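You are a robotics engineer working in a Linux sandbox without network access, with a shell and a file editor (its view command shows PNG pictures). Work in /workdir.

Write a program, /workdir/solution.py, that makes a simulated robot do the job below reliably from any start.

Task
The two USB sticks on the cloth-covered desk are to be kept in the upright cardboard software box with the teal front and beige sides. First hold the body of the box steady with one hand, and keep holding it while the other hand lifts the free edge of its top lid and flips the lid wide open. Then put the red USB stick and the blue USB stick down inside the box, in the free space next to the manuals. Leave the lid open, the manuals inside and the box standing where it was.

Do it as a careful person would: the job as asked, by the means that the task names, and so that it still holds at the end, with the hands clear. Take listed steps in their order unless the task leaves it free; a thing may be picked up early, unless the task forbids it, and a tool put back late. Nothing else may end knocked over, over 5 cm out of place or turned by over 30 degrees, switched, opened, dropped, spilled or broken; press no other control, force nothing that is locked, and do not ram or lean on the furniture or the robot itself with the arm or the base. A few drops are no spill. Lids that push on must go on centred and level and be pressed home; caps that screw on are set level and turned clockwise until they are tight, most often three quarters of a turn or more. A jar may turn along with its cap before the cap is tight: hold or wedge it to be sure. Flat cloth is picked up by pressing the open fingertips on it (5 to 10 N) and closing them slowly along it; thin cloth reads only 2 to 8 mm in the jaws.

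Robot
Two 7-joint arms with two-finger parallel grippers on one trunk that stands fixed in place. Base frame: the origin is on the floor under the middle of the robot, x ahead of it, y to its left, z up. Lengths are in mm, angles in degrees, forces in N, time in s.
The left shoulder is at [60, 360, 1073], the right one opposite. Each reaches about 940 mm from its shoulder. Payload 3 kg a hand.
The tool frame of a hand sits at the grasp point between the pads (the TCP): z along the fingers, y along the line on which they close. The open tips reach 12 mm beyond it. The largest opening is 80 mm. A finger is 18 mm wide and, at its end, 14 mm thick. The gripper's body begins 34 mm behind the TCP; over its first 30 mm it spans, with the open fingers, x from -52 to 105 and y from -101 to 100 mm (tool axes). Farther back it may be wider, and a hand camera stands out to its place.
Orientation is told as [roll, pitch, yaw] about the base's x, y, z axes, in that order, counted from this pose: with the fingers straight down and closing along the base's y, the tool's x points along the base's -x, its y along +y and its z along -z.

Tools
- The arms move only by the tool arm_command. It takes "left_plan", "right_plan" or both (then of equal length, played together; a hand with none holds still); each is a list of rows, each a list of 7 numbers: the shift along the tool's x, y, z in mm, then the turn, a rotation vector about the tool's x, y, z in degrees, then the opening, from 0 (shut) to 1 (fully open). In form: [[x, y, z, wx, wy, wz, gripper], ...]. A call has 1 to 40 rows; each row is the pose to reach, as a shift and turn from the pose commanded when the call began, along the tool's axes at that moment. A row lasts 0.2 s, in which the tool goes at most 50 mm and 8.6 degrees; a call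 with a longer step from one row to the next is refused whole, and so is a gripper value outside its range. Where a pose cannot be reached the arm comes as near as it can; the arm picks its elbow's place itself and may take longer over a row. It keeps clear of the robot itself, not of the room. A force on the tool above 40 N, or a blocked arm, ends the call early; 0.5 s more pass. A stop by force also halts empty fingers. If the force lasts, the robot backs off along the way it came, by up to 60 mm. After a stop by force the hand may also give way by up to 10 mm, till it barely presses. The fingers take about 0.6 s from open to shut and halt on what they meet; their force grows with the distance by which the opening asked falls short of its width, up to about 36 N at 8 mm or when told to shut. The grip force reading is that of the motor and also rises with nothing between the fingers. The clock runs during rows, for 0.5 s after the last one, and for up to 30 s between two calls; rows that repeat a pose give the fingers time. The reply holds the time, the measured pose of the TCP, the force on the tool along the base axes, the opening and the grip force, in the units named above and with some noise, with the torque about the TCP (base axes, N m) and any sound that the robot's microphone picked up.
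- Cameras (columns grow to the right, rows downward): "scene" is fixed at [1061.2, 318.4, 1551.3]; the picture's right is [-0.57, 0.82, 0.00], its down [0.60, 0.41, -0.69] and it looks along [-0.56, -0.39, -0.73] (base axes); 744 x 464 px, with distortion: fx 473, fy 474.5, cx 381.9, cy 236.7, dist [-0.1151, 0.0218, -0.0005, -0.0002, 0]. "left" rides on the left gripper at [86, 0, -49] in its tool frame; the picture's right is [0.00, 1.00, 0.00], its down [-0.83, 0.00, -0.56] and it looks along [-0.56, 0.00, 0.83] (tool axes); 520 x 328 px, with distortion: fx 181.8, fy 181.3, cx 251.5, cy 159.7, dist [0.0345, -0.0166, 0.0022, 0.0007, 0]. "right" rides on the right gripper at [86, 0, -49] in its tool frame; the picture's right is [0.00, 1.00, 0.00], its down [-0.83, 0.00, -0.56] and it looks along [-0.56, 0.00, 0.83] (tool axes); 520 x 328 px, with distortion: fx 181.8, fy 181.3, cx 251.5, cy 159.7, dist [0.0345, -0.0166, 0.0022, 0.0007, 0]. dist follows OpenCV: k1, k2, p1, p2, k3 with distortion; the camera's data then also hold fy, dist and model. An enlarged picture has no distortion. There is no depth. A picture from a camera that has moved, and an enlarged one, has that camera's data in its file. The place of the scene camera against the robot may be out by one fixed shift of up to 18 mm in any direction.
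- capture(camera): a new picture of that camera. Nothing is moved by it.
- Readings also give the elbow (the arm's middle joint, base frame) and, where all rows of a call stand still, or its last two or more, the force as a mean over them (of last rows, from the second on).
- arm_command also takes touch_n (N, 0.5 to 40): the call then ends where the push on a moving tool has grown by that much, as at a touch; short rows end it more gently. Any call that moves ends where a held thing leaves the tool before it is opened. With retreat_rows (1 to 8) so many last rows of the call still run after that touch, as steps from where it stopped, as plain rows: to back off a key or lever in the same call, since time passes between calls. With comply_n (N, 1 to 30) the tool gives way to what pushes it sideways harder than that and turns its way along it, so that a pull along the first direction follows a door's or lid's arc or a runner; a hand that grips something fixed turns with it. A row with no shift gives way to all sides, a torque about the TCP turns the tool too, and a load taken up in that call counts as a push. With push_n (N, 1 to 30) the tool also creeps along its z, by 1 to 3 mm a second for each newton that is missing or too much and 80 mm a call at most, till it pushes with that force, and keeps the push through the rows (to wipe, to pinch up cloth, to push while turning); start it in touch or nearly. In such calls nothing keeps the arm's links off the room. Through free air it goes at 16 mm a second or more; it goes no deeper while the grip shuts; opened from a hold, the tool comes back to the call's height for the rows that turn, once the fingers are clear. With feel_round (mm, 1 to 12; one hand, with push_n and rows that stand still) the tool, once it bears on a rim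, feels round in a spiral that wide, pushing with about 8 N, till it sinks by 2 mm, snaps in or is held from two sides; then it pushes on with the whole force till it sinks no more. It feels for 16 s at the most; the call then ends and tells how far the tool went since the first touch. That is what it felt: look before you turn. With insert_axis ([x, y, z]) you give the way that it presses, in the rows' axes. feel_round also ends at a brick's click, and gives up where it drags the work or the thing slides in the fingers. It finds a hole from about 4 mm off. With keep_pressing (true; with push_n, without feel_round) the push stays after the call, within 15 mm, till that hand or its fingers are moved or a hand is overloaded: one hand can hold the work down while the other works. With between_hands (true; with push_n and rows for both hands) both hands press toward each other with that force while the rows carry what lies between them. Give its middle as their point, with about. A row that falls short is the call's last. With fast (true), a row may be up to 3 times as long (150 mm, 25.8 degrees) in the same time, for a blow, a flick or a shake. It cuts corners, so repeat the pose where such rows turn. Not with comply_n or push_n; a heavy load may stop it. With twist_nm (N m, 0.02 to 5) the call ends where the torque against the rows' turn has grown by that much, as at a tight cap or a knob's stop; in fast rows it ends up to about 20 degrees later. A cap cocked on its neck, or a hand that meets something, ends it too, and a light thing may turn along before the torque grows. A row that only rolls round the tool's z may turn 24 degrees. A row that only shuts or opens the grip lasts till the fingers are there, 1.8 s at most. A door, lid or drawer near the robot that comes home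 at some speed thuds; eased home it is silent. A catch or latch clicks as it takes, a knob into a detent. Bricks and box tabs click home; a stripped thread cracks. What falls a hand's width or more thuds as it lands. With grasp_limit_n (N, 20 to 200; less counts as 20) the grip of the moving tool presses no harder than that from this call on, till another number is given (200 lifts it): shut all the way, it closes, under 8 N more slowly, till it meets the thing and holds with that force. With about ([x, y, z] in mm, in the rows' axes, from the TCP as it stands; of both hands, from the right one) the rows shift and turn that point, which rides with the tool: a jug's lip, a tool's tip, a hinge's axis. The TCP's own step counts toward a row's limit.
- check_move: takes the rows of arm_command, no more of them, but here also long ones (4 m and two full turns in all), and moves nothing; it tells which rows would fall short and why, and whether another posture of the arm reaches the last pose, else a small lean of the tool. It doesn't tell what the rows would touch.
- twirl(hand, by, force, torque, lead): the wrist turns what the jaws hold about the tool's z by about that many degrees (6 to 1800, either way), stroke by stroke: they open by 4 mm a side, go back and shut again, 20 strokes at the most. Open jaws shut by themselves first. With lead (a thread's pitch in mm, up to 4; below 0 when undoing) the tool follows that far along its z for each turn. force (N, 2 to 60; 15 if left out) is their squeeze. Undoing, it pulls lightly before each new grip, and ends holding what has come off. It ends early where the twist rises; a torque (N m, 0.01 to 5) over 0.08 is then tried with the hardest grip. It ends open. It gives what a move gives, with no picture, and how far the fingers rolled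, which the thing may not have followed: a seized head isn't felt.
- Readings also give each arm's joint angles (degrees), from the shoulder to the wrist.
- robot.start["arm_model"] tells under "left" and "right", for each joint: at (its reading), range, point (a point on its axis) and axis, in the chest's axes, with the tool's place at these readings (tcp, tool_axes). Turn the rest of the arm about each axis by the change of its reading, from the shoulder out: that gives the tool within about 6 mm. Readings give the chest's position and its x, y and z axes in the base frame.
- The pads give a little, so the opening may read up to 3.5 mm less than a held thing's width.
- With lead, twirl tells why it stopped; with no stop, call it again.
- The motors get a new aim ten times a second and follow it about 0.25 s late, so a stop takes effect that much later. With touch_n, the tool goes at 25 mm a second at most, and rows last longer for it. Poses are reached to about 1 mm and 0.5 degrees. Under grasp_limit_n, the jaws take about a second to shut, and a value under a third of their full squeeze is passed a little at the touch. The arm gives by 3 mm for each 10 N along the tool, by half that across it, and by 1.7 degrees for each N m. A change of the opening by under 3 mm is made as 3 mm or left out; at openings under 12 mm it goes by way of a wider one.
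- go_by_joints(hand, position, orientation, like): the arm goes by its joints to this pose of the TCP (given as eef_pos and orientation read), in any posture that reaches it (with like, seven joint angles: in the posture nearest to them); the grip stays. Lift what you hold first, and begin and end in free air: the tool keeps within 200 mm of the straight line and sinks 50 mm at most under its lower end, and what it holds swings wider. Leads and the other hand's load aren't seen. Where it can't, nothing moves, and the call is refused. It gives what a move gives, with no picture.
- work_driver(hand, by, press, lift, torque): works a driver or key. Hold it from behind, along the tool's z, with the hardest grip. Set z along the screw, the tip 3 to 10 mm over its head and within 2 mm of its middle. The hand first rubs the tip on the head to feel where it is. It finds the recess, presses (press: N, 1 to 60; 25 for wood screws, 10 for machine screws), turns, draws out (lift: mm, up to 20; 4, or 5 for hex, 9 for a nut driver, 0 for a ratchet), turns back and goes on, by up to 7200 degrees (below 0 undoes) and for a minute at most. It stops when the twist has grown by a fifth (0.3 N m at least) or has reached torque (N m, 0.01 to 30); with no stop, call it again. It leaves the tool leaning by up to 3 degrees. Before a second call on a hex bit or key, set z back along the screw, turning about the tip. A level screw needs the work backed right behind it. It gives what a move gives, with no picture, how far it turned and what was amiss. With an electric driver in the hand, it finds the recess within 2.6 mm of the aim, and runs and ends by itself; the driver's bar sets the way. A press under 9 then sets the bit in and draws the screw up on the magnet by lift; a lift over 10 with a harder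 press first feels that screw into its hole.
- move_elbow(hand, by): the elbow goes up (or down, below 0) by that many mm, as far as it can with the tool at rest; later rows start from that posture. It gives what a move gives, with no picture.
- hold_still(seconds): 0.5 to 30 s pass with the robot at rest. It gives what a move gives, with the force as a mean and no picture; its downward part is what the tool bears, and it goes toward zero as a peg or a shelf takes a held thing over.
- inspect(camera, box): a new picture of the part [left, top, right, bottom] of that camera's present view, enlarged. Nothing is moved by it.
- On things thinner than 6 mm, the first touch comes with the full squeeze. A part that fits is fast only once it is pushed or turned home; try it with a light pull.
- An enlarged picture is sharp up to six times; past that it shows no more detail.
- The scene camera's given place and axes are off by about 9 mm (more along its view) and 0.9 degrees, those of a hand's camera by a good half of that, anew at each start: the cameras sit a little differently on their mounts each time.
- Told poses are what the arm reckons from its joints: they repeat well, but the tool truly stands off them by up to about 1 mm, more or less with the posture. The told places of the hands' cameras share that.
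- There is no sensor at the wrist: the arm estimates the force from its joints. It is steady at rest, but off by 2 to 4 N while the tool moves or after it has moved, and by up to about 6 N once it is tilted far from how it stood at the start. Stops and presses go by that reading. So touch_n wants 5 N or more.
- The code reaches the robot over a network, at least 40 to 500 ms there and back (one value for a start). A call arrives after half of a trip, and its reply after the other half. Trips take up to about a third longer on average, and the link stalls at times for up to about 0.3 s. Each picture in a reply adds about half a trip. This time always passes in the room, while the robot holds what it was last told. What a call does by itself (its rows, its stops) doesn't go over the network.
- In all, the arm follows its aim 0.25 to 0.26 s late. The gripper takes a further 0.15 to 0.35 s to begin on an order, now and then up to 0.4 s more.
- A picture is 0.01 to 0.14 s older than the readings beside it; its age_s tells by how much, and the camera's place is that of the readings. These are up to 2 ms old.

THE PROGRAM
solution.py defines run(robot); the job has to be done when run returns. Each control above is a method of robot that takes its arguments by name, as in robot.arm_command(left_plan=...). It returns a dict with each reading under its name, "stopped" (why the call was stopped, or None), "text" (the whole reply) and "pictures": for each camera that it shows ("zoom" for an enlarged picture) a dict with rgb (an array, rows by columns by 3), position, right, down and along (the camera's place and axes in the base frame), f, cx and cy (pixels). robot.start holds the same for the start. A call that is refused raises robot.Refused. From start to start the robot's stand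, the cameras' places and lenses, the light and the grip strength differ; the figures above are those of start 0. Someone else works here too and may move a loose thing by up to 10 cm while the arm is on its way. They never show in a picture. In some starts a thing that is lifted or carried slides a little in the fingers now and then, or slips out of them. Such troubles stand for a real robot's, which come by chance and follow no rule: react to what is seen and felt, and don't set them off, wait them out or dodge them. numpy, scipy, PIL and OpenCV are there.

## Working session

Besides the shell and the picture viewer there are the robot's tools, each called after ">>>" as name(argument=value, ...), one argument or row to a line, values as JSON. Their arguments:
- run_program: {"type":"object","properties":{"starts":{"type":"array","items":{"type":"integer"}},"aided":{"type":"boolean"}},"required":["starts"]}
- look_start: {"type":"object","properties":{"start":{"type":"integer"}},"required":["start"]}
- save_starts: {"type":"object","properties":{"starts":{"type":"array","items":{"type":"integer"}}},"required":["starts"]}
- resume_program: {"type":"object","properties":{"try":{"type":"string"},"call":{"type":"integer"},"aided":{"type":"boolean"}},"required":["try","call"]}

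Start 0 reads:
time_s: 0.0
left_eef_pos: [606.2, 135.3, 1207.8]
left_orientation: [0.3, -0.1, -0.2]
left_contact_force: [0.0, 0.0, 0.0]
left_moment: [0.0, 0.0, 0.0]
left_opening: 79.9
left_gripper_force: 0.0
left_joint angles: [18.3, 5.3, 4.4, 91.8, -0.7, 82.9, 22.6]
left_elbow: [163.8, 318.8, 1380.0]
right_eef_pos: [482.2, -277.8, 1153.5]
right_orientation: [0.0, 0.1, 0.0]
right_contact_force: [0.0, 0.0, 0.0]
right_moment: [0.0, 0.0, 0.0]
right_opening: 79.9
right_gripper_force: 0.0
right_joint angles: [5.1, -23.3, 5.1, 130.4, 2.1, 72.9, 9.2]
right_elbow: [10.2, -357.1, 1396.0]
chest position: [-0.1, 0.1, 1073.2]
chest axes: [[1.0, -0.0002, 0.0], [0.0002, 1.0, 0.0], [0.0, 0.0, 1.0]]
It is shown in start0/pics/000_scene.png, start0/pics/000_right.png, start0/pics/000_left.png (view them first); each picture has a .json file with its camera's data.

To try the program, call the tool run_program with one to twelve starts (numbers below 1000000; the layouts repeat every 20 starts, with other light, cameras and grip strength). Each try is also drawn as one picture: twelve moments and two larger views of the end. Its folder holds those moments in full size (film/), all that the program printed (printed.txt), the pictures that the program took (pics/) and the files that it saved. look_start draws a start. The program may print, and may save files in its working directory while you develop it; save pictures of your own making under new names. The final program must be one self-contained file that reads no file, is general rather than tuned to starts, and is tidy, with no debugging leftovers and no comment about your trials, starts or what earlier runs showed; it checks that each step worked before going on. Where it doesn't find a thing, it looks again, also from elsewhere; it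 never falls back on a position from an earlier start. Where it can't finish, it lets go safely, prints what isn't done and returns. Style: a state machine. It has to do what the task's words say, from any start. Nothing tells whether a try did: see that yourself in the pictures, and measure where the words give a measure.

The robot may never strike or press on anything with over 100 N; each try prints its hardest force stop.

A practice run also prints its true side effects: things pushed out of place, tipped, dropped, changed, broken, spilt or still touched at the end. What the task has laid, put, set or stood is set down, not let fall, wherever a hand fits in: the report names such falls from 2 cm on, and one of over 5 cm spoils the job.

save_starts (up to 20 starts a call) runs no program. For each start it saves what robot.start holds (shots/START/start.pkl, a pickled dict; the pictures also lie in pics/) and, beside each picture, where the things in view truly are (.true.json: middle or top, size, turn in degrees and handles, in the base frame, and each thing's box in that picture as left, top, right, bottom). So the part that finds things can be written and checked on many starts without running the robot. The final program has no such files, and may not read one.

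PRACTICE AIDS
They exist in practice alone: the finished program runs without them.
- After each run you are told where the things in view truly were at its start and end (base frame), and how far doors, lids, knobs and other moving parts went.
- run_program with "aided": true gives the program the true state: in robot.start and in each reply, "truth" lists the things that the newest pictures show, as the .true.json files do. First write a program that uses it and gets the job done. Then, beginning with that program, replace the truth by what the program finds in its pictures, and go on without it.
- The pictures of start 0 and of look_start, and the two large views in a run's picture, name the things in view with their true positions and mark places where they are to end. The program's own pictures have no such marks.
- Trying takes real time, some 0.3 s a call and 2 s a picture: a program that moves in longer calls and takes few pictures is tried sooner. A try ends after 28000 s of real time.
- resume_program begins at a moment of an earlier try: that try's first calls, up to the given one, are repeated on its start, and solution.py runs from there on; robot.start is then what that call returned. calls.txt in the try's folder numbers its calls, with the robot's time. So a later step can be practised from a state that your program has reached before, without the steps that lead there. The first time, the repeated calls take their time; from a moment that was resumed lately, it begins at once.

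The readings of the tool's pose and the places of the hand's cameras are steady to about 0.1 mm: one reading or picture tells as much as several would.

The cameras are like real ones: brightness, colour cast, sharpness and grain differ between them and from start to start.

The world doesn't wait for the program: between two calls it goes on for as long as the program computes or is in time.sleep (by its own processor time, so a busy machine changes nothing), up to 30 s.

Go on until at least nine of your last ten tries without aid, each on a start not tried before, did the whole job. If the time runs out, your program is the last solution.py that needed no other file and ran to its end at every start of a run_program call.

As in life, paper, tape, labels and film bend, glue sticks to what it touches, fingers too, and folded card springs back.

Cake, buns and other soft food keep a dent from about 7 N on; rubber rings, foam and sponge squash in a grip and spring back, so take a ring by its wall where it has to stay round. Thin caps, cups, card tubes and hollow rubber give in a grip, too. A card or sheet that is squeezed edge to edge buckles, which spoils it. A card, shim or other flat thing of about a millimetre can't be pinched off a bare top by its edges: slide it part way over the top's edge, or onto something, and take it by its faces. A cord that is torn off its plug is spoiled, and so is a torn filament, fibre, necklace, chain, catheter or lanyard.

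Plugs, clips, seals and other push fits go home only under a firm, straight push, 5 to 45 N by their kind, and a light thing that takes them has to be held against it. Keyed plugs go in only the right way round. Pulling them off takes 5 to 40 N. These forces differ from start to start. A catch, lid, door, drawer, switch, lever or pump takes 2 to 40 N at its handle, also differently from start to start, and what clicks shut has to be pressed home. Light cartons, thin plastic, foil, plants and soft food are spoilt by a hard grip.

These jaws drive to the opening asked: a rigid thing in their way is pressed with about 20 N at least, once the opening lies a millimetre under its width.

```bash
cd /workdir; ls -laR . | head -50; cat start0/pics/*.json; nproc; free -g; python3 -c "import cv2, scipy, numpy, sys; print(cv2.__version__, scipy.__version__, numpy.__version__, sys.version)"
```

```text
.:
total 16
drwxr-xr-x  4 agent agent 4096 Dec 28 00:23 .
drwxr-xr-x 22 root  root  4096 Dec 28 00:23 ..
drwxr-xr-x  2 agent agent 4096 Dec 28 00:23 pics
drwxr-xr-x  3 agent agent 4096 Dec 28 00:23 start0

./pics:
total 8
drwxr-xr-x 2 agent agent 4096 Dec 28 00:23 .
drwxr-xr-x 4 agent agent 4096 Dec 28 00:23 ..

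./start0:
total 12
drwxr-xr-x 3 agent agent 4096 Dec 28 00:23 .
drwxr-xr-x 4 agent agent 4096 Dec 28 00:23 ..
drwxr-xr-x 2 agent agent 4096 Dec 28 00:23 pics

./start0/pics:
total 1004
drwxr-xr-x 2 agent agent   4096 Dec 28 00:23 .
drwxr-xr-x 3 agent agent   4096 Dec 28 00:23 ..
-rw-r--r-- 1 agent agent    270 Jan  1  1970 000_left.json
-rw-r--r-- 1 agent agent 285742 Jan  1  1970 000_left.png
-rw-r--r-- 1 agent agent    271 Jan  1  1970 000_right.json
-rw-r--r-- 1 agent agent 224591 Jan  1  1970 000_right.png
-rw-r--r-- 1 agent agent    275 Jan  1  1970 000_scene.json
-rw-r--r-- 1 agent agent 495210 Jan  1  1970 000_scene.png
{"position": [519.9, 135.3, 1256.2], "right": [0.0033, 1.0, 0.0038], "down": [0.8252, -0.005, 0.5648], "along": [0.5648, 0.0012, -0.8252], "f": 181.8, "cx": 251.5, "cy": 159.7, "fy": 181.3, "dist": [0.0345, -0.0166, 0.0022, 0.0007, 0], "model": "radial", "age_s": 0.021}{"position": [395.7, -276.7, 1202.7], "right": [0.0006, 1.0, -0.0011], "down": [0.8278, 0.0001, 0.561], "along": [0.561, -0.0012, -0.8278], "f": 181.8, "cx": 251.5, "cy": 159.7, "fy": 181.3, "dist": [0.0345, -0.0166, 0.0022, 0.0007, 0], "model": "radial", "age_s": 0.029}{"position": [1061.2, 318.4, 1551.3], "right": [-0.57, 0.8216, 0.0], "down": [0.5976, 0.4146, -0.6863], "along": [-0.5638, -0.3912, -0.7274], "f": 473.0, "cx": 381.9, "cy": 236.7, "fy": 474.5, "dist": [-0.1151, 0.0218, -0.0005, -0.0002, 0], "model": "radial", "age_s": 0.053}2
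               total        used        free      shared  buff/cache   available
Mem:               3           0           3           0           0           3
Swap:              0           0           0
4.12.0 1.16.1 2.3.5 3.13.15 (main, Aug  5 2026, 12:25:43) [GCC 15.3.0]
```

View /workdir/start0/pics/000_scene.png

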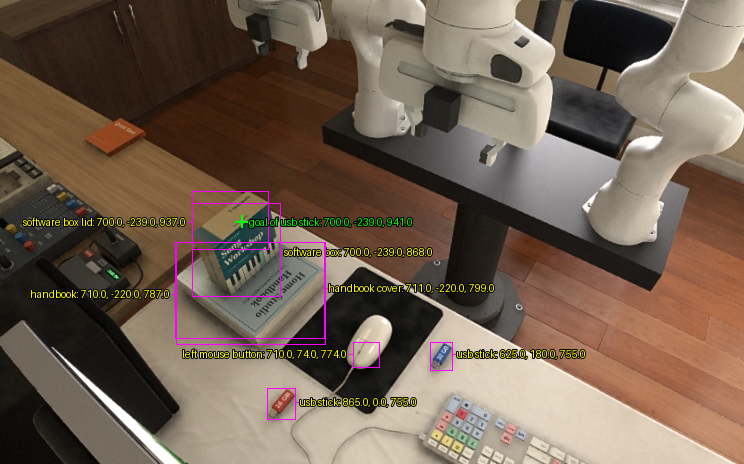

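View /workdir/start0/pics/000_right.png

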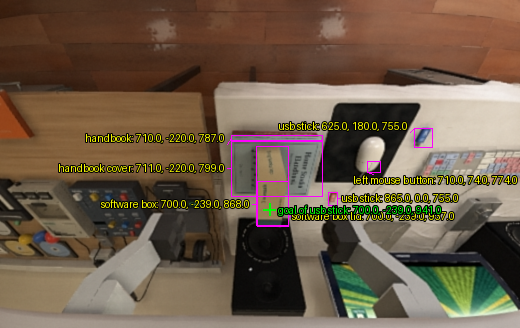

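View /workdir/start0/pics/000_left.png

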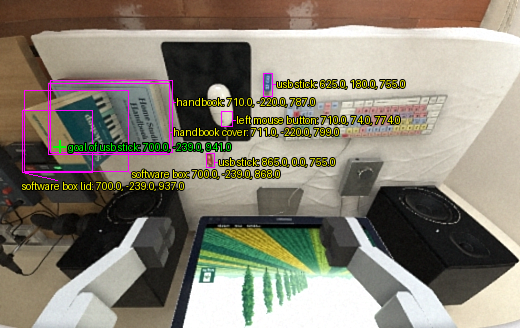

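>>> save_starts(
  starts=[0,1,2,3,4,5,6,7,8,9,10,11,12,13,14,15,16,17,18,19],
)

```text
shots/0: start.pkl, pics/000_scene.true.json, pics/000_right.true.json, pics/000_left.true.json
shots/1: start.pkl, pics/000_scene.true.json, pics/000_right.true.json, pics/000_left.true.json
shots/2: start.pkl, pics/000_scene.true.json, pics/000_right.true.json, pics/000_left.true.json
shots/3: start.pkl, pics/000_scene.true.json, pics/000_right.true.json, pics/000_left.true.json
shots/4: start.pkl, pics/000_scene.true.json, pics/000_right.true.json, pics/000_left.true.json
shots/5: start.pkl, pics/000_scene.true.json, pics/000_right.true.json, pics/000_left.true.json
shots/6: start.pkl, pics/000_scene.true.json, pics/000_right.true.json, pics/000_left.true.json
shots/7: start.pkl, pics/000_scene.true.json, pics/000_right.true.json, pics/000_left.true.json
shots/8: start.pkl, pics/000_scene.true.json, pics/000_right.true.json, pics/000_left.true.json
shots/9: start.pkl, pics/000_scene.true.json, pics/000_right.true.json, pics/000_left.true.json
shots/10: start.pkl, pics/000_scene.true.json, pics/000_right.true.json, pics/000_left.true.json
shots/11: start.pkl, pics/000_scene.true.json, pics/000_right.true.json, pics/000_left.true.json
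shots/12: start.pkl, pics/000_scene.true.json, pics/000_right.true.json, pics/000_left.true.json
shots/13: start.pkl, pics/000_scene.true.json, pics/000_right.true.json, pics/000_left.true.json
shots/14: start.pkl, pics/000_scene.true.json, pics/000_right.true.json, pics/000_left.true.json
shots/15: start.pkl, pics/000_scene.true.json, pics/000_right.true.json, pics/000_left.true.json
shots/16: start.pkl, pics/000_scene.true.json, pics/000_right.true.json, pics/000_left.true.json
shots/17: start.pkl, pics/000_scene.true.json, pics/000_right.true.json, pics/000_left.true.json
shots/18: start.pkl, pics/000_scene.true.json, pics/000_right.true.json, pics/000_left.true.json
shots/19: start.pkl, pics/000_scene.true.json, pics/000_right.true.json, pics/000_left.true.json
```

```bash
cd /workdir; ls shots/0 shots/0/pics; cat shots/0/pics/000_scene.true.json; echo; python3 -c "
import pickle
d=pickle.load(open('shots/0/start.pkl','rb'))
for k,v in d.items():
    if k=='pictures':
        for c,p in v.items():
            print(c,{kk:(vv if kk!='rgb' else vv.shape) for kk,vv in p.items()})
    else: print(k,':',v)
"
```

```text
shots/0:
pics
start.pkl

shots/0/pics:
000_left.json
000_left.png
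000_left.true.json
000_right.json
000_right.png
000_right.true.json
000_scene.json
000_scene.png
000_scene.true.json
{"time_s": 0.0, "things": [{"name": "software box", "centre": [700.0, -239.0, 868.0], "size": [139.0, 58.0, 137.0], "yaw": 180.0, "tilt": 0, "foot_top_z": [800.0, 937.0], "box": [192, 203, 280, 296]}, {"name": "software box lid", "centre": [700.0, -239.0, 937.0], "handles": [[700.0, -210.0, 937.0]], "moves": "turns", "axis": [1.0, 0.0, 0.0], "pivot": [700.0, -268.0, 937.0], "now": -0.0, "shut_open": [0.0, 170.0], "box": [192, 191, 268, 249]}, {"name": "usb stick", "centre": [865.0, 0.0, 755.0], "size": [19.0, 10.0, 54.0], "yaw": -90.0, "tilt": 90, "foot_top_z": [750.0, 760.0], "box": [267, 388, 295, 419]}, {"name": "usb stick", "centre": [625.0, 180.0, 755.0], "size": [19.0, 10.0, 54.0], "yaw": -90.0, "tilt": 90, "foot_top_z": [750.0, 760.0], "box": [430, 342, 452, 370]}, {"name": "handbook cover", "centre": [711.0, -220.0, 799.0], "handles": [[808.0, -221.0, 799.0]], "moves": "turns", "axis": [-0.01, -1.0, 0.0], "pivot": [615.0, -219.0, 799.0], "now": -0.0, "shut_open": [0.0, 175.0], "box": [175, 242, 324, 338]}, {"name": "handbook", "centre": [710.0, -220.0, 787.0], "size": [231.0, 194.0, 25.0], "yaw": -91.0, "tilt": 0, "foot_top_z": [775.0, 800.0], "box": [176, 242, 325, 344]}, {"name": "left mouse button", "centre": [710.0, 74.0, 774.0], "handles": [[712.0, 75.0, 778.0]], "moves": "slides", "axis": [0.0, 0.0, -1.0], "now": -0.0, "shut_open": [0.0, 1.0], "box": [353, 342, 379, 367]}]}
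stopped : None
text : time_s: 0.0
left_eef_pos: [606.2, 135.3, 1207.8]
left_orientation: [0.3, -0.1, -0.2]
left_contact_force: [0.0, 0.0, 0.0]
left_moment: [0.0, 0.0, 0.0]
left_opening: 79.9
left_gripper_force: 0.0
left_joint angles: [18.3, 5.3, 4.4, 91.8, -0.7, 82.9, 22.6]
left_elbow: [163.8, 318.8, 1380.0]
right_eef_pos: [482.2, -277.8, 1153.5]
right_orientation: [0.0, 0.1, 0.0]
right_contact_force: [0.0, 0.0, 0.0]
right_moment: [0.0, 0.0, 0.0]
right_opening: 79.9
right_gripper_force: 0.0
right_joint angles: [5.1, -23.3, 5.1, 130.4, 2.1, 72.9, 9.2]
right_elbow: [10.2, -357.1, 1396.0]
chest position: [-0.1, 0.1, 1073.2]
chest axes: [[1.0, -0.0002, 0.0], [0.0002, 1.0, 0.0], [0.0, 0.0, 1.0]]
time_s : 0.0
left_eef_pos : [606.2, 135.3, 1207.8]
left_orientation : [0.3, -0.1, -0.2]
left_contact_force : [0.0, 0.0, 0.0]
left_moment : [0.0, 0.0, 0.0]
left_opening : 79.9
left_gripper_force : 0.0
left_joint angles : [18.3, 5.3, 4.4, 91.8, -0.7, 82.9, 22.6]
left_elbow : [163.8, 318.8, 1380.0]
right_eef_pos : [482.2, -277.8, 1153.5]
right_orientation : [0.0, 0.1, 0.0]
right_contact_force : [0.0, 0.0, 0.0]
right_moment : [0.0, 0.0, 0.0]
right_opening : 79.9
right_gripper_force : 0.0
right_joint angles : [5.1, -23.3, 5.1, 130.4, 2.1, 72.9, 9.2]
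right_elbow : [10.2, -357.1, 1396.0]
chest position : [-0.1, 0.1, 1073.2]
chest axes : [[1.0, -0.0002, 0.0], [0.0002, 1.0, 0.0], [0.0, 0.0, 1.0]]
scene {'position': array([1061.2,  318.4, 1551.3]), 'right': array([-0.57  ,  0.8216,  0.    ]), 'down': array([ 0.5976,  0.4146, -0.6863]), 'along': array([-0.5638, -0.3912, -0.7274]), 'f': 473.0, 'cx': 381.9, 'cy': 236.7, 'fy': 474.5, 'dist': array([-0.1151,  0.0218, -0.0005, -0.0002,  0.    ]), 'model': 'radial', 'age_s': 0.053, 'rgb': (464, 744, 3)}
right {'position': array([ 395.7, -276.7, 1202.7]), 'right': array([ 6.0e-04,  1.0e+00, -1.1e-03]), 'down': array([8.278e-01, 1.000e-04, 5.610e-01]), 'along': array([ 0.561 , -0.0012, -0.8278]), 'f': 181.8, 'cx': 251.5, 'cy': 159.7, 'fy': 181.3, 'dist': array([ 0.0345, -0.0166,  0.0022,  0.0007,  0.    ]), 'model': 'radial', 'age_s': 0.029, 'rgb': (328, 520, 3)}
left {'position': array([ 519.9,  135.3, 1256.2]), 'right': array([0.0033, 1.    , 0.0038]), 'down': array([ 0.8252, -0.005 ,  0.5648]), 'along': array([ 0.5648,  0.0012, -0.8252]), 'f': 181.8, 'cx': 251.5, 'cy': 159.7, 'fy': 181.3, 'dist': array([ 0.0345, -0.0166,  0.0022,  0.0007,  0.    ]), 'model': 'radial', 'age_s': 0.021, 'rgb': (328, 520, 3)}
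arm_model : {'left': {'at': [18.33, 5.33, 4.39, 91.75, -0.72, 82.91, 22.62], 'range': [[-164.0, 164.0], [-99.0, 99.0], [-164.0, 164.0], [6.0, 174.0], [-164.0, 164.0], [-33.0, 179.0], [-209.0, 119.0]], 'point': [[60.0, 360.0, 0.0], [60.0, 360.0, 0.0], [87.9, 350.8, 314.6], [163.6, 319.0, 307.0], [524.6, 168.2, 341.6], [524.6, 168.2, 341.6], [606.0, 134.7, 234.7]], 'axis': [[0.0, 0.0, -1.0], [0.3145, 0.9492, 0.0], [-0.0882, 0.0292, -0.9957], [0.386, 0.9225, -0.0071], [-0.9152, 0.3839, 0.123], [0.3874, 0.9219, 0.0054], [-0.0024, -0.0048, 1.0]], 'slides': [False, False, False, False, False, False, False], 'tcp': [606.3, 135.1, 134.7], 'tool_axes': [[-1.0, 0.003, -0.0024], [0.003, 1.0, 0.0048], [0.0024, 0.0048, -1.0]]}, 'right': {'at': [5.14, -23.27, 5.07, 130.43, 2.1, 72.92, 9.18], 'range': [[-164.0, 164.0], [-99.0, 99.0], [-164.0, 164.0], [6.0, 174.0], [-164.0, 164.0], [-33.0, 179.0], [-209.0, 119.0]], 'point': [[60.0, -360.0, 0.0], [60.0, -360.0, 0.0], [-64.3, -371.2, 290.3], [10.2, -357.2, 322.8], [395.9, -291.8, 287.8], [395.9, -291.8, 287.8], [482.5, -277.8, 180.6]], 'axis': [[0.0, 0.0, 1.0], [-0.0897, 0.996, 0.0], [-0.3935, -0.0354, 0.9186], [-0.1701, 0.9848, -0.0349], [0.9429, 0.1524, -0.2961], [-0.1595, 0.9872, 0.0001], [-0.0025, -0.0003, -1.0]], 'slides': [False, False, False, False, False, False, False], 'tcp': [482.2, -277.8, 80.6], 'tool_axes': [[-1.0, 0.0, 0.0025], [0.0, 1.0, -0.0003], [-0.0025, -0.0003, -1.0]]}}
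```

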